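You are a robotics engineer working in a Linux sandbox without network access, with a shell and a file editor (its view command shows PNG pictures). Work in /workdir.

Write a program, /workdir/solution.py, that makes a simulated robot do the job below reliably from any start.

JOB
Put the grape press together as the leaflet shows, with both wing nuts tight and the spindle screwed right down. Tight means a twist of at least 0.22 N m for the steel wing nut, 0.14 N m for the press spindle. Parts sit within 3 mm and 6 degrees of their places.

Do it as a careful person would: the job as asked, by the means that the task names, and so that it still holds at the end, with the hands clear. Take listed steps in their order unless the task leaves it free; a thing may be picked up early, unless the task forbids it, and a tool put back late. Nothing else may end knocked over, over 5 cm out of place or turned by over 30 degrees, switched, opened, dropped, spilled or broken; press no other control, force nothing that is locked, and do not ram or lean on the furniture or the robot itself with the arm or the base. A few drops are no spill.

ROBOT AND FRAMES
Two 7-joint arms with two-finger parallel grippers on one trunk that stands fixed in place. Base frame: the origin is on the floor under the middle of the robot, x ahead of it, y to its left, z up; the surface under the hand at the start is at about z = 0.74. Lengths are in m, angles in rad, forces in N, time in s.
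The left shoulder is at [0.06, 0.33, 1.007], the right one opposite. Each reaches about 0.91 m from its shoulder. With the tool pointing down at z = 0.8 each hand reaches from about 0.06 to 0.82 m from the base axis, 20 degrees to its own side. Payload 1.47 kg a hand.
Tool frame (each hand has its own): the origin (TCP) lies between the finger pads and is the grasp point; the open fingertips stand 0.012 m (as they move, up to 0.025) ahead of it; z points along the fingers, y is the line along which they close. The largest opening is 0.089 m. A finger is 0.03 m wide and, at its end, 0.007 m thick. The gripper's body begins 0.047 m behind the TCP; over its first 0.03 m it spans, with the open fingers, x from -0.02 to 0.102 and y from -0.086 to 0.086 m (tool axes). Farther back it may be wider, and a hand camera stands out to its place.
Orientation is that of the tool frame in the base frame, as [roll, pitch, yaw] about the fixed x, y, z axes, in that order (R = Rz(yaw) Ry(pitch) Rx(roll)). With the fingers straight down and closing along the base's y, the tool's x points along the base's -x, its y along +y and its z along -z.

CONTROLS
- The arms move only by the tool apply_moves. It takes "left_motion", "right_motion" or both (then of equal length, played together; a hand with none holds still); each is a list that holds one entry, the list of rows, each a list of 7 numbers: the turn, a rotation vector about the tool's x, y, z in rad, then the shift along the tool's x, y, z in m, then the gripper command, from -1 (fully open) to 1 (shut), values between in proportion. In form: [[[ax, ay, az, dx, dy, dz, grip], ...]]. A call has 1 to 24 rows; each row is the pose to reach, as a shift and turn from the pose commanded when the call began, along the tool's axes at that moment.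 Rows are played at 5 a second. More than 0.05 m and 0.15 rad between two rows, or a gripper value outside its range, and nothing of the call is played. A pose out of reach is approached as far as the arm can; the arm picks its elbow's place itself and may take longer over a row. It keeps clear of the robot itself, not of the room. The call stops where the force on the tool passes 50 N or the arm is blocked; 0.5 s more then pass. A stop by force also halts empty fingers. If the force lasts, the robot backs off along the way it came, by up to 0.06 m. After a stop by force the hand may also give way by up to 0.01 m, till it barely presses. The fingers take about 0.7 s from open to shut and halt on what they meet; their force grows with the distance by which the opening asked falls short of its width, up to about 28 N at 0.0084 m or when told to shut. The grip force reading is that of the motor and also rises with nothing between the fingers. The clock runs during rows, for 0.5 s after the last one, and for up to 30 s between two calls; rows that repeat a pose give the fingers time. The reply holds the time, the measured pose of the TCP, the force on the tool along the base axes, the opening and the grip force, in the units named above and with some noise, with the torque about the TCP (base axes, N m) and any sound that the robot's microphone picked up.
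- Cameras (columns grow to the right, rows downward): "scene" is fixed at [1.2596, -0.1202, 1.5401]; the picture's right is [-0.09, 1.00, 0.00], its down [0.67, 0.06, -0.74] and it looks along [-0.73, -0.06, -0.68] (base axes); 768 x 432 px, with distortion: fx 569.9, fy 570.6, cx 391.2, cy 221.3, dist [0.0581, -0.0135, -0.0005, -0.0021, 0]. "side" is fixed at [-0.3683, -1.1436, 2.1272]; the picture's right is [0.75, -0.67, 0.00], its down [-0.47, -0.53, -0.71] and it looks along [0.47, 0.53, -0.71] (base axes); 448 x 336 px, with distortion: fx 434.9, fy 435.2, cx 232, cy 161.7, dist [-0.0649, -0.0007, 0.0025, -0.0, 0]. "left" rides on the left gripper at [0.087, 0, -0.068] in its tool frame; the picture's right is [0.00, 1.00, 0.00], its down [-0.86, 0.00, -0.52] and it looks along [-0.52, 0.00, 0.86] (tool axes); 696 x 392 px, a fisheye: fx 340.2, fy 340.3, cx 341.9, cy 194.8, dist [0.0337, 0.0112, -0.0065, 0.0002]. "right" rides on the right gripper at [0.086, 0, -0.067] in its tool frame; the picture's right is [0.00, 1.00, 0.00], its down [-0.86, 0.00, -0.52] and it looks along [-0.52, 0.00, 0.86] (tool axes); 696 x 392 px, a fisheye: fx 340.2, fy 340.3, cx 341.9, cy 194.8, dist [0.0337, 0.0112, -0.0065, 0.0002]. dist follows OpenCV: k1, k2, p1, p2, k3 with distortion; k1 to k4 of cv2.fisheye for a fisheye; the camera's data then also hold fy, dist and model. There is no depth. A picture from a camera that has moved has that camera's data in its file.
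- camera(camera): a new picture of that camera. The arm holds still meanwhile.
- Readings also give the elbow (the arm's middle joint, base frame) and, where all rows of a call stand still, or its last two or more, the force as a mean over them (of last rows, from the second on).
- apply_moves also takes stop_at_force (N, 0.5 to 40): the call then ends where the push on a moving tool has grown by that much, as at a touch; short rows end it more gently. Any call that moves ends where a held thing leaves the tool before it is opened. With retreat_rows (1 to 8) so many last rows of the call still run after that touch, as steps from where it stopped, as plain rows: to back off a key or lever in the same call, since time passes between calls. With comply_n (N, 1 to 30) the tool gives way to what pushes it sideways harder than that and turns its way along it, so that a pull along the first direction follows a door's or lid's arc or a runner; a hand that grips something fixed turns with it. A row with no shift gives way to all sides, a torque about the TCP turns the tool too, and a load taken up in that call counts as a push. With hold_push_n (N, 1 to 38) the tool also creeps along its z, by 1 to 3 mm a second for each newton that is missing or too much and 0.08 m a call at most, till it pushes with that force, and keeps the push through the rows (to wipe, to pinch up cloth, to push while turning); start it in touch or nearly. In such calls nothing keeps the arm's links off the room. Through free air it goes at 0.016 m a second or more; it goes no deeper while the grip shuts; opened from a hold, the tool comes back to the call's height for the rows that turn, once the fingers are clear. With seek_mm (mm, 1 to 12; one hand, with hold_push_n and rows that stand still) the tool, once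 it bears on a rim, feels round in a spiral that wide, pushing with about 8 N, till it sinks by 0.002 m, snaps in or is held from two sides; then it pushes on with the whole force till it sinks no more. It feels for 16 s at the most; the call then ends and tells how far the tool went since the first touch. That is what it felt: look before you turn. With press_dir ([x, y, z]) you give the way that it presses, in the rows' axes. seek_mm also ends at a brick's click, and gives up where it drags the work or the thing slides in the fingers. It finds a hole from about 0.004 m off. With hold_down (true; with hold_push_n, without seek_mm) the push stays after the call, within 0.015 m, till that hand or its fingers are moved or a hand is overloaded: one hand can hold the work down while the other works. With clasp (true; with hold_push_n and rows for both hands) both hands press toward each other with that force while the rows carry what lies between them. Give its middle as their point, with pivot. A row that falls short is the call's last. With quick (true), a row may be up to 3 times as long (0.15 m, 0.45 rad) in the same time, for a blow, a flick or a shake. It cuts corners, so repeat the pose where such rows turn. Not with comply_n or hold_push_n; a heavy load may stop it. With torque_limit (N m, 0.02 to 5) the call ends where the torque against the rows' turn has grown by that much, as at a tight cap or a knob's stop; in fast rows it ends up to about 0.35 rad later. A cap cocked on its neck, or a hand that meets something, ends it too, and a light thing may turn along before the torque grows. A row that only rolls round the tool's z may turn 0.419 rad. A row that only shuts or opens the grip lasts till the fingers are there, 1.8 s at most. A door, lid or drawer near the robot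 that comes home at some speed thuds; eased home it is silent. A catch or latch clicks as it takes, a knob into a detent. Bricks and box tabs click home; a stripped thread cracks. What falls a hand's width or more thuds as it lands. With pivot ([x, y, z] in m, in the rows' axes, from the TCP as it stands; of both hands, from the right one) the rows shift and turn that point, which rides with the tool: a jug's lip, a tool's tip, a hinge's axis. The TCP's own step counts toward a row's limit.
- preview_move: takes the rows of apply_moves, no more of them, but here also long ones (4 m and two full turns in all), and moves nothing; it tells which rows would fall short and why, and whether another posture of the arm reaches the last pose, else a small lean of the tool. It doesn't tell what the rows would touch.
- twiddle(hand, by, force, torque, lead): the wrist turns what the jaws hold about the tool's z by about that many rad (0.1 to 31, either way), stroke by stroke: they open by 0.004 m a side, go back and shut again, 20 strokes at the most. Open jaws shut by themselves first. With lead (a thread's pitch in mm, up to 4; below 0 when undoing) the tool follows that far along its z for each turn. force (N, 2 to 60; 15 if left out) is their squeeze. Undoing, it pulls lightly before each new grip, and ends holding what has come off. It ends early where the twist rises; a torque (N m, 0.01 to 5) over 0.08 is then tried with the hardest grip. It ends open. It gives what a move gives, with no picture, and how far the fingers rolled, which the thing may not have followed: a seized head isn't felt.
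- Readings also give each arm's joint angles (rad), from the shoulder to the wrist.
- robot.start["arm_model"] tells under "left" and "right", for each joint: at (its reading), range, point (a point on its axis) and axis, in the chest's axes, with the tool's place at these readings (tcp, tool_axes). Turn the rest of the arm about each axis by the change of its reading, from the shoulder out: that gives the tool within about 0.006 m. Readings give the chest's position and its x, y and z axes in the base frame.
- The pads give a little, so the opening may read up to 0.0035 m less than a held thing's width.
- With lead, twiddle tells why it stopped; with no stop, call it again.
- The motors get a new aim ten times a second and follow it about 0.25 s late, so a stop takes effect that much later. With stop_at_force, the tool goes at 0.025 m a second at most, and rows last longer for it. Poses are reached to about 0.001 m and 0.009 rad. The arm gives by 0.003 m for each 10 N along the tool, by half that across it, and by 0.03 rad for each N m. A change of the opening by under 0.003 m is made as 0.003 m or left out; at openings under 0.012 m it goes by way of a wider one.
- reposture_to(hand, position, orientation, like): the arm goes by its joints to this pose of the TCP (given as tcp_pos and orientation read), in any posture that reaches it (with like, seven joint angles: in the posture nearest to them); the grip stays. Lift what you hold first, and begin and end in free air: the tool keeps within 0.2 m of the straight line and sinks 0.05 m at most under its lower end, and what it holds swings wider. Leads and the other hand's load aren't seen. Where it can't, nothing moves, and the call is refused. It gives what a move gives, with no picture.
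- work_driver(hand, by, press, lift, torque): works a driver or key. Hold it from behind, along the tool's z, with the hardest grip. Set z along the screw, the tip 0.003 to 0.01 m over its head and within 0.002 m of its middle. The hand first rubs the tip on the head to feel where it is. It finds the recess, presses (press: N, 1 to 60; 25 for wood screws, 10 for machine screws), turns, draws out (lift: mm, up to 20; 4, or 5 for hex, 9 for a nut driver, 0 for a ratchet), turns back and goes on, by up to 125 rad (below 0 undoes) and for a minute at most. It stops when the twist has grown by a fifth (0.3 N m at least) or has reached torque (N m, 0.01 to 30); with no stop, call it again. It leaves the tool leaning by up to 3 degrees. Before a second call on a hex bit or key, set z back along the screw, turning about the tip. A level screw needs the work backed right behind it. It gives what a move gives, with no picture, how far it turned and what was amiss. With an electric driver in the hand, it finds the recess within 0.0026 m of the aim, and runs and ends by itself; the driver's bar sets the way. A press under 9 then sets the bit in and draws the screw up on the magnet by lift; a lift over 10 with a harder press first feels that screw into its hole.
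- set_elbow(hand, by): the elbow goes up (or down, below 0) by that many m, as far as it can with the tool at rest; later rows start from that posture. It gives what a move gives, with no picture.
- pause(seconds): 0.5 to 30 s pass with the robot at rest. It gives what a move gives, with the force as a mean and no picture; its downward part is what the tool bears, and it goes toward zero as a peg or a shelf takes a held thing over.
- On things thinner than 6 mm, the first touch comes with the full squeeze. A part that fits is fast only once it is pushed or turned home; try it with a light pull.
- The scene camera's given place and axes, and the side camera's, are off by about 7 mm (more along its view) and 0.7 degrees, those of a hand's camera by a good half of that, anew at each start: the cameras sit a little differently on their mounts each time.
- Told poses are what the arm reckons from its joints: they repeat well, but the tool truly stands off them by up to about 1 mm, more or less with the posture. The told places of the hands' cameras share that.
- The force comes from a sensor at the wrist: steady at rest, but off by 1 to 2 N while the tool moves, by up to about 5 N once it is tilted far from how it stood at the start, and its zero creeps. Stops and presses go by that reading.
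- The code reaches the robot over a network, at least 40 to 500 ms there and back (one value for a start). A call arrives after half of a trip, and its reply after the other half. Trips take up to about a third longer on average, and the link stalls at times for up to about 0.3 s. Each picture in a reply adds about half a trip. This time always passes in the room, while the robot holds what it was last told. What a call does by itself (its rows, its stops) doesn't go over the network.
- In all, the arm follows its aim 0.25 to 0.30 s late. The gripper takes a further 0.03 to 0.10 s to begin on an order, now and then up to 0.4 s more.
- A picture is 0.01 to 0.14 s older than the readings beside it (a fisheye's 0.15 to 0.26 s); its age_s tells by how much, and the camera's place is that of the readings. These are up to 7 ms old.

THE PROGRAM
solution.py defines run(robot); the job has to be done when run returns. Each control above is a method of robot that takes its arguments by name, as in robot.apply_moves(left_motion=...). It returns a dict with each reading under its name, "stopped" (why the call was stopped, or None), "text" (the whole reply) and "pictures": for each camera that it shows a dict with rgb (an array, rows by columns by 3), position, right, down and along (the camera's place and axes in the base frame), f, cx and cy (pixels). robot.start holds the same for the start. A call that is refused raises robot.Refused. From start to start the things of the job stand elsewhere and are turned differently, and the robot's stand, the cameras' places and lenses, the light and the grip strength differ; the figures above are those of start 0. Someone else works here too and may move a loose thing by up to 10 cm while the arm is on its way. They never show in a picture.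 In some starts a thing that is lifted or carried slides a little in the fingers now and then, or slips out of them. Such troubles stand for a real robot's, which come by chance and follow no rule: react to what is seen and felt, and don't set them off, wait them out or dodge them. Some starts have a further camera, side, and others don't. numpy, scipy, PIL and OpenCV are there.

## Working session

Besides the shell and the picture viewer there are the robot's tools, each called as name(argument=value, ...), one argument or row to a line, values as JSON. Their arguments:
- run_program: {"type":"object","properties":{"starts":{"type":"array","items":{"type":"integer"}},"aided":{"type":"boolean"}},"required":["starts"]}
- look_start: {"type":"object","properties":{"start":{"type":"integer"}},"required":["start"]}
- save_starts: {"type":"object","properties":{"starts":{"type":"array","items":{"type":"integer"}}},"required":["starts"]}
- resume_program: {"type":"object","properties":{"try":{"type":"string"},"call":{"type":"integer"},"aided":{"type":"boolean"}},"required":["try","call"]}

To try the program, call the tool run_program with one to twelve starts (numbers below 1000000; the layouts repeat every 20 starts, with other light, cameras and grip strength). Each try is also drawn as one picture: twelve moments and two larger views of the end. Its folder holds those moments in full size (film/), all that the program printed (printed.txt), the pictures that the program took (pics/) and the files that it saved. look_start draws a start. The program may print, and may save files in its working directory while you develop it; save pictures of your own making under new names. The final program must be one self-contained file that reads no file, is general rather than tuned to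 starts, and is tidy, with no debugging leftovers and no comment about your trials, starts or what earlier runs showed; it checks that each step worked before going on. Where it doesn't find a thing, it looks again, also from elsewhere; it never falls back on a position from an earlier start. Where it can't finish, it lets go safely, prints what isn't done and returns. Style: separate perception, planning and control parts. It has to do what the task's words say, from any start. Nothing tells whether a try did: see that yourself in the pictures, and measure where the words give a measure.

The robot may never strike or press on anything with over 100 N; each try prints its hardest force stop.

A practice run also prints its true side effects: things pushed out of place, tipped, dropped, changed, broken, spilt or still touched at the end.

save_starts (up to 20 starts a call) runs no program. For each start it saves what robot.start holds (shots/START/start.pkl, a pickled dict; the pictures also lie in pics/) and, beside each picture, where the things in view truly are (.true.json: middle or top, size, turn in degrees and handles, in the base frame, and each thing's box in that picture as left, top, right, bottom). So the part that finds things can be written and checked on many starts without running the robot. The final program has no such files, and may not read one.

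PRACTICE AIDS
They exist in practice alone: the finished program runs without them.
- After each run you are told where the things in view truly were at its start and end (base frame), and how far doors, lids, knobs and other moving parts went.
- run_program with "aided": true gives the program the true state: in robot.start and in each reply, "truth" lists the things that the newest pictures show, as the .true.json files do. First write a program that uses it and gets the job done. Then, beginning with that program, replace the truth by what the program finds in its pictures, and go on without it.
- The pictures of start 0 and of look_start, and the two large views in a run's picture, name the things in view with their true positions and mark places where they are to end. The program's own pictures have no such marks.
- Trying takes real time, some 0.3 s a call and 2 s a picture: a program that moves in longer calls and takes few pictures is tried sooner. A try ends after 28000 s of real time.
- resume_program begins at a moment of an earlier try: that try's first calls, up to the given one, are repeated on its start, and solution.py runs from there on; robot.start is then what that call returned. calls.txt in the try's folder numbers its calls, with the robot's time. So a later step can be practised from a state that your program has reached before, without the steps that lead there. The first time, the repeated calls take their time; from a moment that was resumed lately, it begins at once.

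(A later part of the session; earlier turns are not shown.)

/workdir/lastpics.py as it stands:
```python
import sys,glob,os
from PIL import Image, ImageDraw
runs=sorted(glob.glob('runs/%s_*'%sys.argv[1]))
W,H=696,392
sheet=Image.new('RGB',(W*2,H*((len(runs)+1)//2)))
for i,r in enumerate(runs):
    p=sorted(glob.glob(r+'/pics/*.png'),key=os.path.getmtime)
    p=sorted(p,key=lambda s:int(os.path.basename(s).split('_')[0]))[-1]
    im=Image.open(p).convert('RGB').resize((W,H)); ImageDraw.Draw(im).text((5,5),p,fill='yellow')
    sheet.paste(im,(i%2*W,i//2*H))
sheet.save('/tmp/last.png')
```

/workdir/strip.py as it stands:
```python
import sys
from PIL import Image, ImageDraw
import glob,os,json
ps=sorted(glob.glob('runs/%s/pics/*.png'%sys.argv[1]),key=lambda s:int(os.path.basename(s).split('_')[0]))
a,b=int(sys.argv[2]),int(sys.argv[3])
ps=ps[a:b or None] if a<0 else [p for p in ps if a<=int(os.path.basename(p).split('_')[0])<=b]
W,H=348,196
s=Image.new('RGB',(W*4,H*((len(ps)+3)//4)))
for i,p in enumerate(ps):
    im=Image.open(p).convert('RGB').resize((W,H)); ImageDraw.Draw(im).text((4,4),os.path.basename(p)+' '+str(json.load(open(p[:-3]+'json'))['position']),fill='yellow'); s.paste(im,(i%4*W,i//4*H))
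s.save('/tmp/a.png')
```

run_program(
  starts=[246,247,248,249,250,262],
  aided=false,
)

```text
start 246: the program ran to its end; ended at 1481 s after 668 calls; force stops 0; side effects: none; picture: runs/040_start246/film.png
truly, at the start (base frame, m): oak stave middle [0.387, 0.264, 0.796], turned -86.0 degrees; oak stave middle [0.39, 0.216, 0.796], turned -86.0 degrees; oak stave middle [0.394, 0.168, 0.796], turned -86.0 degrees; oak stave middle [0.446, 0.268, 0.796], turned -86.0 degrees; oak stave middle [0.45, 0.22, 0.796], turned -86.0 degrees; oak stave middle [0.454, 0.172, 0.796], turned -86.0 degrees; oak stave middle [0.473, -0.299, 0.796], turned -78.0 degrees; oak stave middle [0.483, -0.346, 0.796], turned -78.0 degrees; oak stave middle [0.494, -0.393, 0.796], turned -78.0 degrees; oak stave middle [0.532, -0.286, 0.796], turned -78.0 degrees; oak stave middle [0.542, -0.333, 0.796], turned -78.0 degrees; oak stave middle [0.552, -0.38, 0.796], turned -78.0 degrees; pressing plate middle [0.757, 0.348, 0.773], turned 80.0 degrees; basket hoop middle [0.608, 0.176, 0.748], turned -92.0 degrees; press yoke middle [0.399, -0.025, 0.751], turned -90.0 degrees; brass collar middle [0.625, -0.287, 0.755], turned -172.0 degrees
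truly, at the end (base frame, m): oak stave middle [0.631, -0.065, 0.812], turned -104.0 degrees; oak stave middle [0.59, 0.006, 0.812], turned 165.0 degrees; oak stave middle [0.631, -0.035, 0.812], turned -75.0 degrees; oak stave middle [0.56, 0.006, 0.812], turned -165.0 degrees; oak stave middle [0.616, -0.091, 0.812], turned -135.0 degrees; oak stave middle [0.616, -0.009, 0.812], turned -45.0 degrees; oak stave middle [0.534, -0.091, 0.812], turned 135.0 degrees; oak stave middle [0.519, -0.035, 0.812], turned 75.0 degrees; oak stave middle [0.59, -0.106, 0.812], turned 16.0 degrees; oak stave middle [0.519, -0.065, 0.812], turned 105.0 degrees; oak stave middle [0.56, -0.106, 0.812], turned -15.0 degrees; oak stave middle [0.534, -0.009, 0.812], turned 46.0 degrees; pressing plate middle [0.575, -0.05, 0.803], turned 42.0 degrees; basket hoop middle [0.576, -0.051, 0.849], turned -132.0 degrees; press yoke middle [0.575, -0.05, 0.891], turned -90.0 degrees; brass collar middle [0.575, -0.156, 0.865], turned -165.0 degrees
Trouble: the hoop is not where it was
Trouble: the hoop slipped out of the fingers
The wing nut is tightened to 0.36 N m.
The wing nut is tightened to 0.34 N m.
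The spindle is tightened to 0.20 N m.
The press is put together.

start 247: the program ran to its end; ended at 1496 s after 656 calls; force stops 0; side effects: none; picture: runs/040_start247/film.png
truly, at the start (base frame, m): oak stave middle [0.482, 0.309, 0.796], turned -109.0 degrees; oak stave middle [0.466, 0.264, 0.796], turned -109.0 degrees; oak stave middle [0.451, 0.219, 0.796], turned -109.0 degrees; oak stave middle [0.539, 0.29, 0.796], turned -109.0 degrees; oak stave middle [0.523, 0.245, 0.796], turned -109.0 degrees; oak stave middle [0.508, 0.199, 0.796], turned -109.0 degrees; oak stave middle [0.475, -0.206, 0.796], turned -101.0 degrees; oak stave middle [0.466, -0.254, 0.796], turned -101.0 degrees; oak stave middle [0.458, -0.301, 0.796], turned -101.0 degrees; oak stave middle [0.534, -0.217, 0.796], turned -101.0 degrees; oak stave middle [0.525, -0.264, 0.796], turned -101.0 degrees; oak stave middle [0.516, -0.312, 0.796], turned -101.0 degrees; pressing plate middle [0.613, 0.449, 0.773], turned 66.0 degrees; basket hoop middle [0.659, 0.254, 0.748], turned -87.0 degrees; press yoke middle [0.464, 0.014, 0.751], turned -91.0 degrees; brass collar middle [0.813, -0.35, 0.755], turned -17.0 degrees
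truly, at the end (base frame, m): oak stave middle [0.64, 0.056, 0.812], turned 164.0 degrees; oak stave middle [0.61, 0.056, 0.812], turned -165.0 degrees; oak stave middle [0.681, -0.015, 0.812], turned -104.0 degrees; oak stave middle [0.569, -0.015, 0.812], turned 105.0 degrees; oak stave middle [0.584, -0.041, 0.812], turned 135.0 degrees; oak stave middle [0.61, -0.056, 0.812], turned 166.0 degrees; oak stave middle [0.666, 0.041, 0.812], turned -45.0 degrees; oak stave middle [0.681, 0.014, 0.812], turned -75.0 degrees; oak stave middle [0.569, 0.015, 0.812], turned -104.0 degrees; oak stave middle [0.666, -0.041, 0.812], turned -134.0 degrees; oak stave middle [0.64, -0.056, 0.812], turned -165.0 degrees; oak stave middle [0.585, 0.041, 0.812], turned -135.0 degrees; pressing plate middle [0.625, 0.0, 0.803], turned 27.0 degrees; basket hoop middle [0.625, -0.001, 0.849], turned -125.0 degrees; press yoke middle [0.626, -0.001, 0.891], turned -90.0 degrees; brass collar middle [0.626, 0.106, 0.865], turned 35.0 degrees
The wing nut is tightened to 0.36 N m.
The wing nut is tightened to 0.34 N m.
The spindle is tightened to 0.20 N m.
The press is put together.

start 248: the program ran to its end; ended at 1827 s after 705 calls; force stops 0; side effects: none; picture: runs/040_start248/film.png
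truly, at the start (base frame, m): oak stave middle [0.341, 0.125, 0.796], turned -94.0 degrees; oak stave middle [0.338, 0.077, 0.796], turned -94.0 degrees; oak stave middle [0.334, 0.029, 0.796], turned -94.0 degrees; oak stave middle [0.401, 0.121, 0.796], turned -94.0 degrees; oak stave middle [0.398, 0.073, 0.796], turned -94.0 degrees; oak stave middle [0.394, 0.025, 0.796], turned -94.0 degrees; oak stave middle [0.361, -0.346, 0.796], turned -88.0 degrees; oak stave middle [0.362, -0.394, 0.796], turned -88.0 degrees; oak stave middle [0.364, -0.442, 0.796], turned -88.0 degrees; oak stave middle [0.421, -0.344, 0.796], turned -88.0 degrees; oak stave middle [0.422, -0.392, 0.796], turned -88.0 degrees; oak stave middle [0.424, -0.44, 0.796], turned -88.0 degrees; pressing plate middle [0.434, 0.31, 0.773], turned -131.0 degrees; basket hoop middle [0.527, 0.078, 0.748], turned -102.0 degrees; press yoke middle [0.282, -0.196, 0.751], turned -91.0 degrees; brass collar middle [0.476, -0.41, 0.755], turned 172.0 degrees
truly, at the end (base frame, m): oak stave middle [0.531, -0.165, 0.812], turned -105.0 degrees; oak stave middle [0.49, -0.094, 0.812], turned 165.0 degrees; oak stave middle [0.531, -0.135, 0.812], turned -74.0 degrees; oak stave middle [0.516, -0.191, 0.812], turned -135.0 degrees; oak stave middle [0.49, -0.206, 0.812], turned -165.0 degrees; oak stave middle [0.516, -0.109, 0.812], turned -45.0 degrees; oak stave middle [0.46, -0.206, 0.812], turned -15.0 degrees; oak stave middle [0.419, -0.135, 0.812], turned 75.0 degrees; oak stave middle [0.46, -0.094, 0.812], turned 15.0 degrees; oak stave middle [0.419, -0.165, 0.812], turned -74.0 degrees; oak stave middle [0.434, -0.191, 0.812], turned -45.0 degrees; oak stave middle [0.434, -0.109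, 0.812], turned 45.0 degrees; pressing plate middle [0.475, -0.15, 0.803], turned -171.0 degrees; basket hoop middle [0.474, -0.151, 0.849], turned -86.0 degrees; press yoke middle [0.475, -0.151, 0.891], turned -90.0 degrees; brass collar middle [0.475, -0.256, 0.865], turned -166.0 degrees
Trouble: the stave does not go into its place
Trouble: the fingers did not get hold of the collar
Trouble: the wing nut slipped out of the fingers
The wing nut is tightened to 0.35 N m.
The wing nut is tightened to 0.40 N m.
The spindle is tightened to 0.22 N m.
The press is put together.

start 249: the program ran to its end; ended at 1460 s after 677 calls; force stops 0; side effects: none; picture: runs/040_start249/film.png
truly, at the start (base frame, m): oak stave middle [0.316, 0.168, 0.796], turned -86.0 degrees; oak stave middle [0.32, 0.12, 0.796], turned -86.0 degrees; oak stave middle [0.323, 0.072, 0.796], turned -86.0 degrees; oak stave middle [0.376, 0.172, 0.796], turned -86.0 degrees; oak stave middle [0.38, 0.124, 0.796], turned -86.0 degrees; oak stave middle [0.383, 0.076, 0.796], turned -86.0 degrees; oak stave middle [0.357, -0.302, 0.796], turned -115.0 degrees; oak stave middle [0.336, -0.345, 0.796], turned -115.0 degrees; oak stave middle [0.316, -0.389, 0.796], turned -115.0 degrees; oak stave middle [0.411, -0.328, 0.796], turned -115.0 degrees; oak stave middle [0.391, -0.371, 0.796], turned -115.0 degrees; oak stave middle [0.37, -0.415, 0.796], turned -115.0 degrees; pressing plate middle [0.474, 0.384, 0.773], turned 69.0 degrees; basket hoop middle [0.53, 0.177, 0.748], turned 79.0 degrees; press yoke middle [0.303, -0.125, 0.751], turned -87.0 degrees; brass collar middle [0.529, -0.298, 0.755], turned -63.0 degrees
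truly, at the end (base frame, m): oak stave middle [0.531, -0.116, 0.812], turned -106.0 degrees; oak stave middle [0.516, -0.059, 0.812], turned -45.0 degrees; oak stave middle [0.531, -0.086, 0.812], turned -74.0 degrees; oak stave middle [0.516, -0.141, 0.812], turned -136.0 degrees; oak stave middle [0.49, -0.156, 0.812], turned -165.0 degrees; oak stave middle [0.49, -0.044, 0.812], turned -14.0 degrees; oak stave middle [0.434, -0.059, 0.812], turned -136.0 degrees; oak stave middle [0.434, -0.141, 0.812], turned -45.0 degrees; oak stave middle [0.419, -0.115, 0.812], turned -75.0 degrees; oak stave middle [0.46, -0.044, 0.812], turned -165.0 degrees; oak stave middle [0.46, -0.156, 0.812], turned 165.0 degrees; oak stave middle [0.419, -0.085, 0.812], turned -105.0 degrees; pressing plate middle [0.474, -0.1, 0.803], turned 10.0 degrees; basket hoop middle [0.474, -0.101, 0.849], turned 52.0 degrees; press yoke middle [0.474, -0.1, 0.891], turned -90.0 degrees; brass collar middle [0.476, 0.006, 0.865], turned -27.0 degrees
Trouble: the stave does not go into its place
The wing nut is tightened to 0.34 N m.
The wing nut is tightened to 0.33 N m.
The spindle is tightened to 0.21 N m.
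The press is put together.

start 250: the program ran to its end; ended at 1435 s after 668 calls; force stops 0; side effects: none; picture: runs/040_start250/film.png
truly, at the start (base frame, m): oak stave middle [0.394, 0.169, 0.796], turned -91.0 degrees; oak stave middle [0.393, 0.121, 0.796], turned -91.0 degrees; oak stave middle [0.393, 0.073, 0.796], turned -91.0 degrees; oak stave middle [0.454, 0.168, 0.796], turned -91.0 degrees; oak stave middle [0.453, 0.12, 0.796], turned -91.0 degrees; oak stave middle [0.453, 0.072, 0.796], turned -91.0 degrees; oak stave middle [0.447, -0.387, 0.796], turned -88.0 degrees; oak stave middle [0.449, -0.435, 0.796], turned -88.0 degrees; oak stave middle [0.451, -0.483, 0.796], turned -88.0 degrees; oak stave middle [0.507, -0.385, 0.796], turned -88.0 degrees; oak stave middle [0.509, -0.433, 0.796], turned -88.0 degrees; oak stave middle [0.511, -0.481, 0.796], turned -88.0 degrees; pressing plate middle [0.709, 0.27, 0.773], turned -8.0 degrees; basket hoop middle [0.62, 0.087, 0.748], turned -100.0 degrees; press yoke middle [0.411, -0.111, 0.751], turned -87.0 degrees; brass collar middle [0.511, -0.309, 0.755], turned 20.0 degrees
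truly, at the end (base frame, m): oak stave middle [0.631, -0.135, 0.812], turned -76.0 degrees; oak stave middle [0.616, -0.109, 0.812], turned 134.0 degrees; oak stave middle [0.59, -0.095, 0.812], turned 165.0 degrees; oak stave middle [0.631, -0.166, 0.812], turned -105.0 degrees; oak stave middle [0.616, -0.191, 0.812], turned -135.0 degrees; oak stave middle [0.59, -0.206, 0.812], turned -166.0 degrees; oak stave middle [0.534, -0.191, 0.812], turned -45.0 degrees; oak stave middle [0.559, -0.206, 0.812], turned -15.0 degrees; oak stave middle [0.561, -0.094, 0.812], turned 15.0 degrees; oak stave middle [0.519, -0.165, 0.812], turned 105.0 degrees; oak stave middle [0.519, -0.135, 0.812], turned 75.0 degrees; oak stave middle [0.534, -0.109, 0.812], turned 45.0 degrees; pressing plate middle [0.573, -0.15, 0.803], turned -43.0 degrees; basket hoop middle [0.575, -0.15, 0.849], turned -78.0 degrees; press yoke middle [0.575, -0.15, 0.891], turned -91.0 degrees; brass collar middle [0.576, -0.044, 0.865], turned 27.0 degrees
Trouble: the stave is not seen in its place
Trouble: the stave is not seen in its place
The wing nut is tightened to 0.50 N m.
The wing nut is tightened to 0.42 N m.
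The spindle is tightened to 0.22 N m.
The press is put together.

start 262: the program ran to its end; ended at 1488 s after 666 calls; force stops 0; side effects: none; picture: runs/040_start262/film.png
truly, at the start (base frame, m): oak stave middle [0.488, 0.067, 0.796], turned -90.0 degrees; oak stave middle [0.488, 0.019, 0.796], turned -90.0 degrees; oak stave middle [0.488, -0.029, 0.796], turned -90.0 degrees; oak stave middle [0.548, 0.066, 0.796], turned -90.0 degrees; oak stave middle [0.548, 0.018, 0.796], turned -90.0 degrees; oak stave middle [0.548, -0.03, 0.796], turned -90.0 degrees; oak stave middle [0.465, -0.423, 0.796], turned -87.0 degrees; oak stave middle [0.468, -0.471, 0.796], turned -87.0 degrees; oak stave middle [0.471, -0.519, 0.796], turned -87.0 degrees; oak stave middle [0.525, -0.419, 0.796], turned -87.0 degrees; oak stave middle [0.528, -0.467, 0.796], turned -87.0 degrees; oak stave middle [0.531, -0.515, 0.796], turned -87.0 degrees; pressing plate middle [0.532, 0.209, 0.773], turned 55.0 degrees; basket hoop middle [0.692, 0.051, 0.748], turned -87.0 degrees; press yoke middle [0.456, -0.235, 0.751], turned -87.0 degrees; brass collar middle [0.6, -0.352, 0.755], turned -141.0 degrees
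truly, at the end (base frame, m): oak stave middle [0.681, -0.185, 0.812], turned 104.0 degrees; oak stave middle [0.681, -0.215, 0.812], turned -106.0 degrees; oak stave middle [0.64, -0.144, 0.812], turned 165.0 degrees; oak stave middle [0.666, -0.159, 0.812], turned 134.0 degrees; oak stave middle [0.666, -0.241, 0.812], turned -135.0 degrees; oak stave middle [0.64, -0.256, 0.812], turned -165.0 degrees; oak stave middle [0.569, -0.185, 0.812], turned 75.0 degrees; oak stave middle [0.584, -0.159, 0.812], turned 44.0 degrees; oak stave middle [0.61, -0.144, 0.812], turned 15.0 degrees; oak stave middle [0.569, -0.215, 0.812], turned 105.0 degrees; oak stave middle [0.584, -0.241, 0.812], turned -45.0 degrees; oak stave middle [0.61, -0.256, 0.812], turned -15.0 degrees; pressing plate middle [0.625, -0.2, 0.803], turned 25.0 degrees; basket hoop middle [0.626, -0.2, 0.849], turned -26.0 degrees; press yoke middle [0.625, -0.2, 0.891], turned -90.0 degrees; brass collar middle [0.625, -0.305, 0.865], turned -13.0 degrees
The wing nut is tightened to 0.40 N m.
The wing nut is tightened to 0.44 N m.
The spindle is tightened to 0.20 N m.
The press is put together.
```

```bash
cd /workdir && python3 lastpics.py 040 && python3 strip.py 040_start248 60 215 && cp /tmp/a.png /tmp/a1.png && python3 strip.py 040_start249 60 215 && cp /tmp/a.png /tmp/a2.png; python3 -c "
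from PIL import Image
print(Image.open('/tmp/a1.png').size,Image.open('/tmp/a2.png').size)"
```

```text
(1392, 1764) (1392, 1960)
```

View /tmp/last.png

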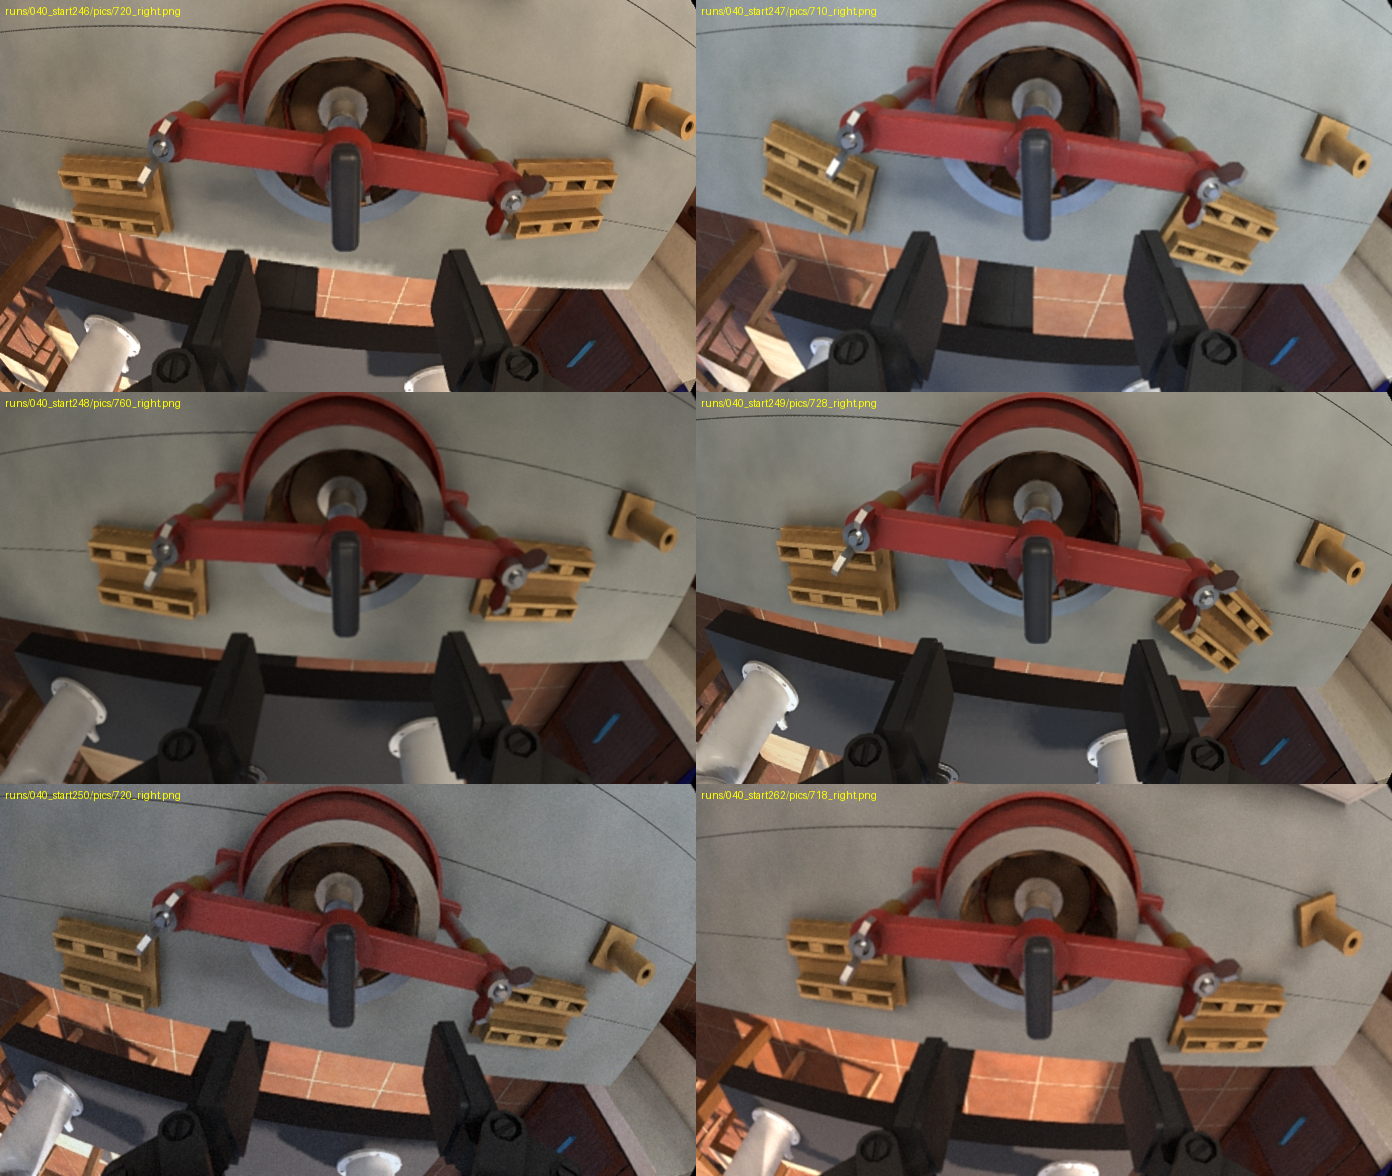

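View /tmp/a2.png

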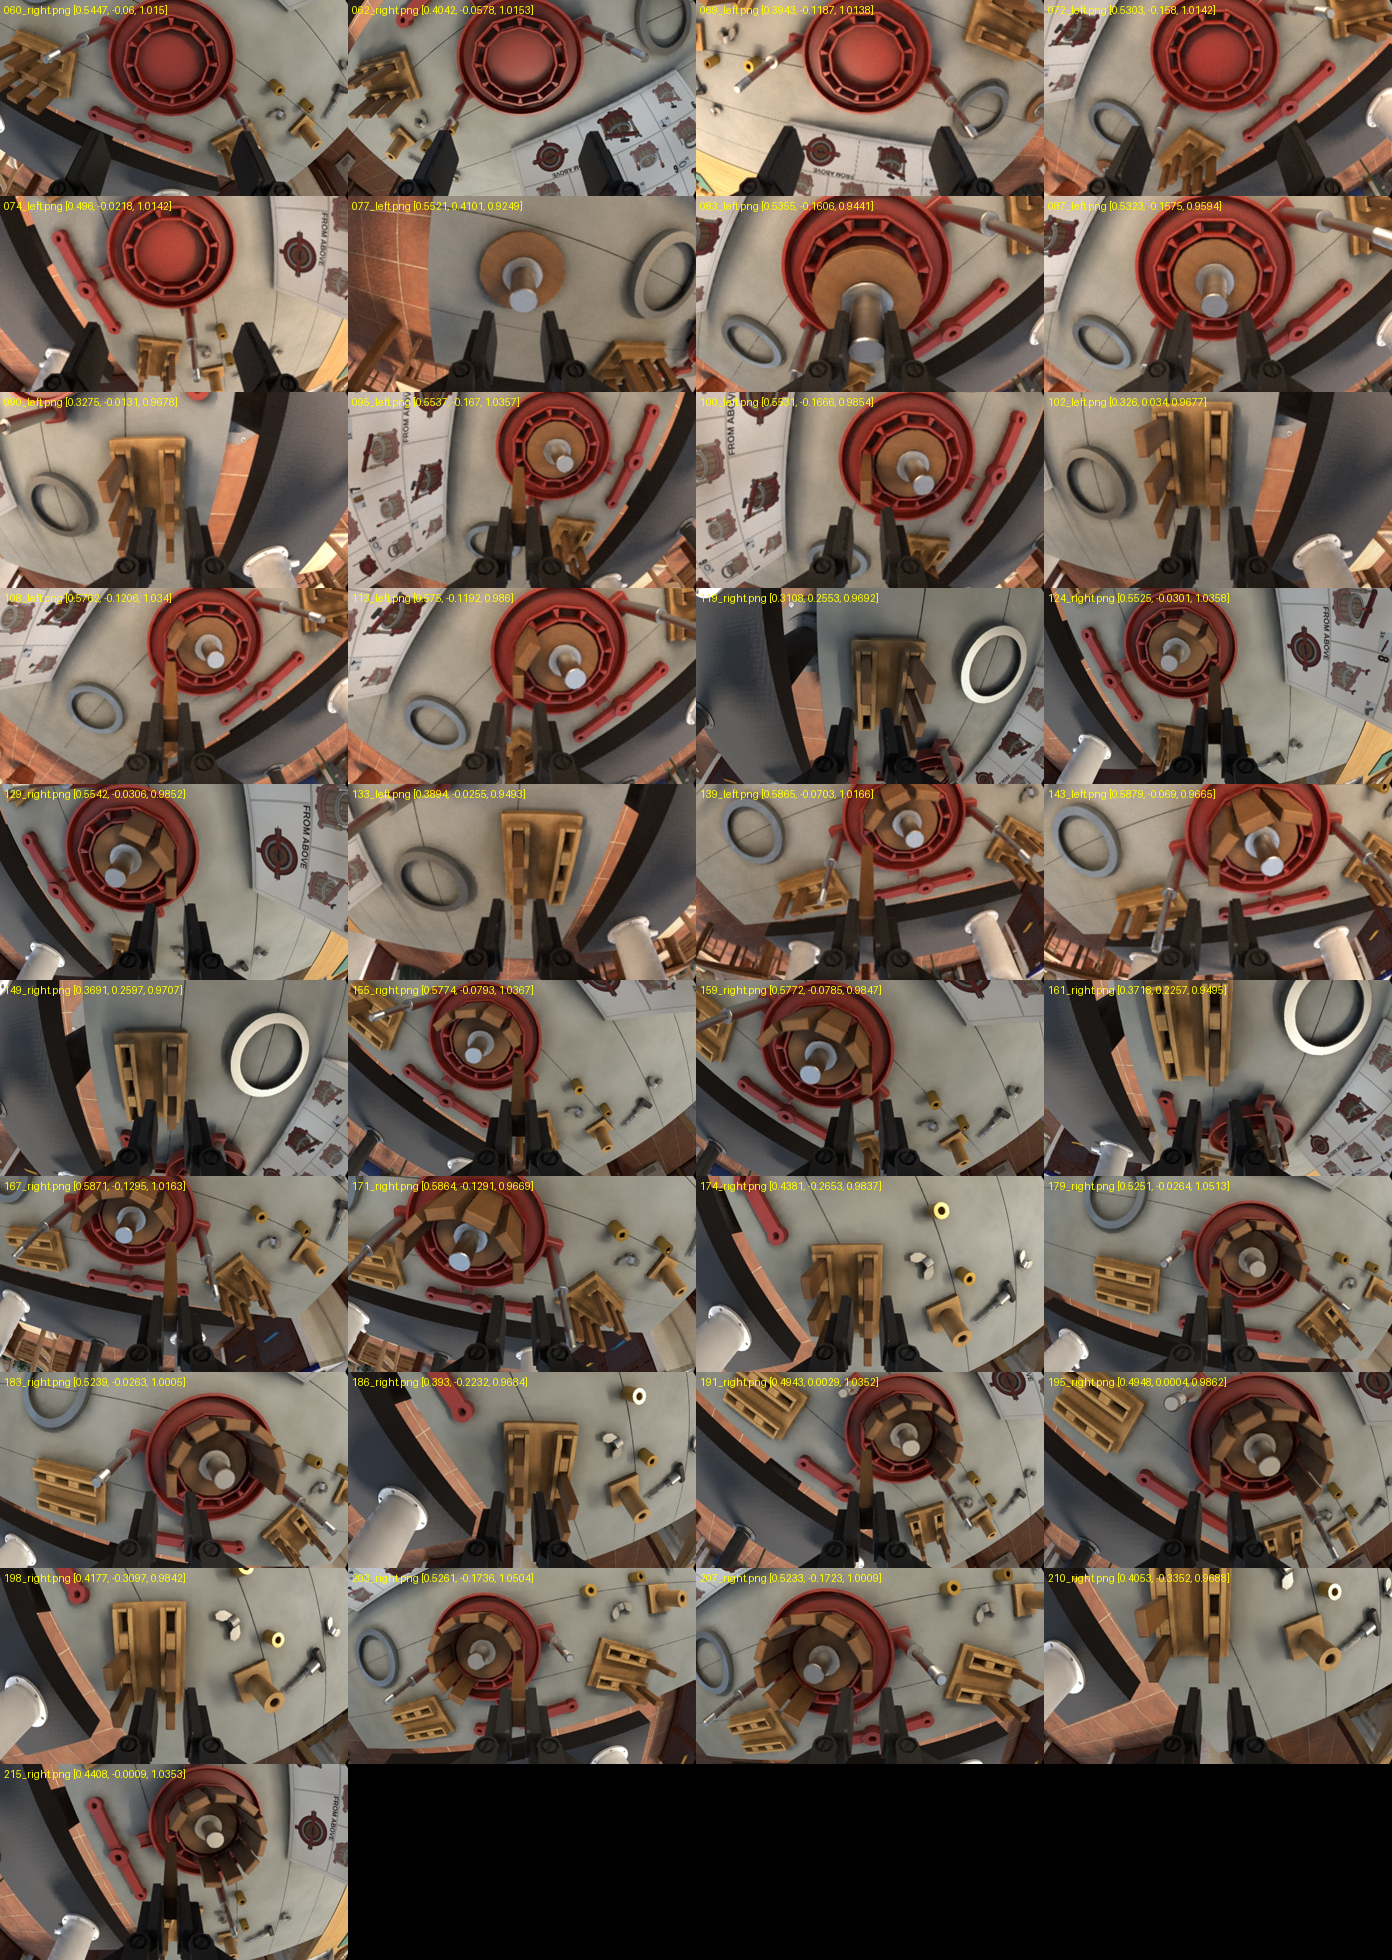

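```bash
cd /workdir && python3 strip.py 040_start249 214 275 && cp /tmp/a.png /tmp/a2.png;  python3 strip.py 040_start248 186 262 && cp /tmp/a.png /tmp/a1.png; python3 -c "
from PIL import Image
a,b=Image.open('/tmp/a1.png'),Image.open('/tmp/a2.png'); s=Image.new('RGB',(1392,a.height+b.height)); s.paste(a,(0,0)); s.paste(b,(0,a.height)); s.save('/tmp/a.png'); print(s.size)"
```

```text
(1392, 1568)
```

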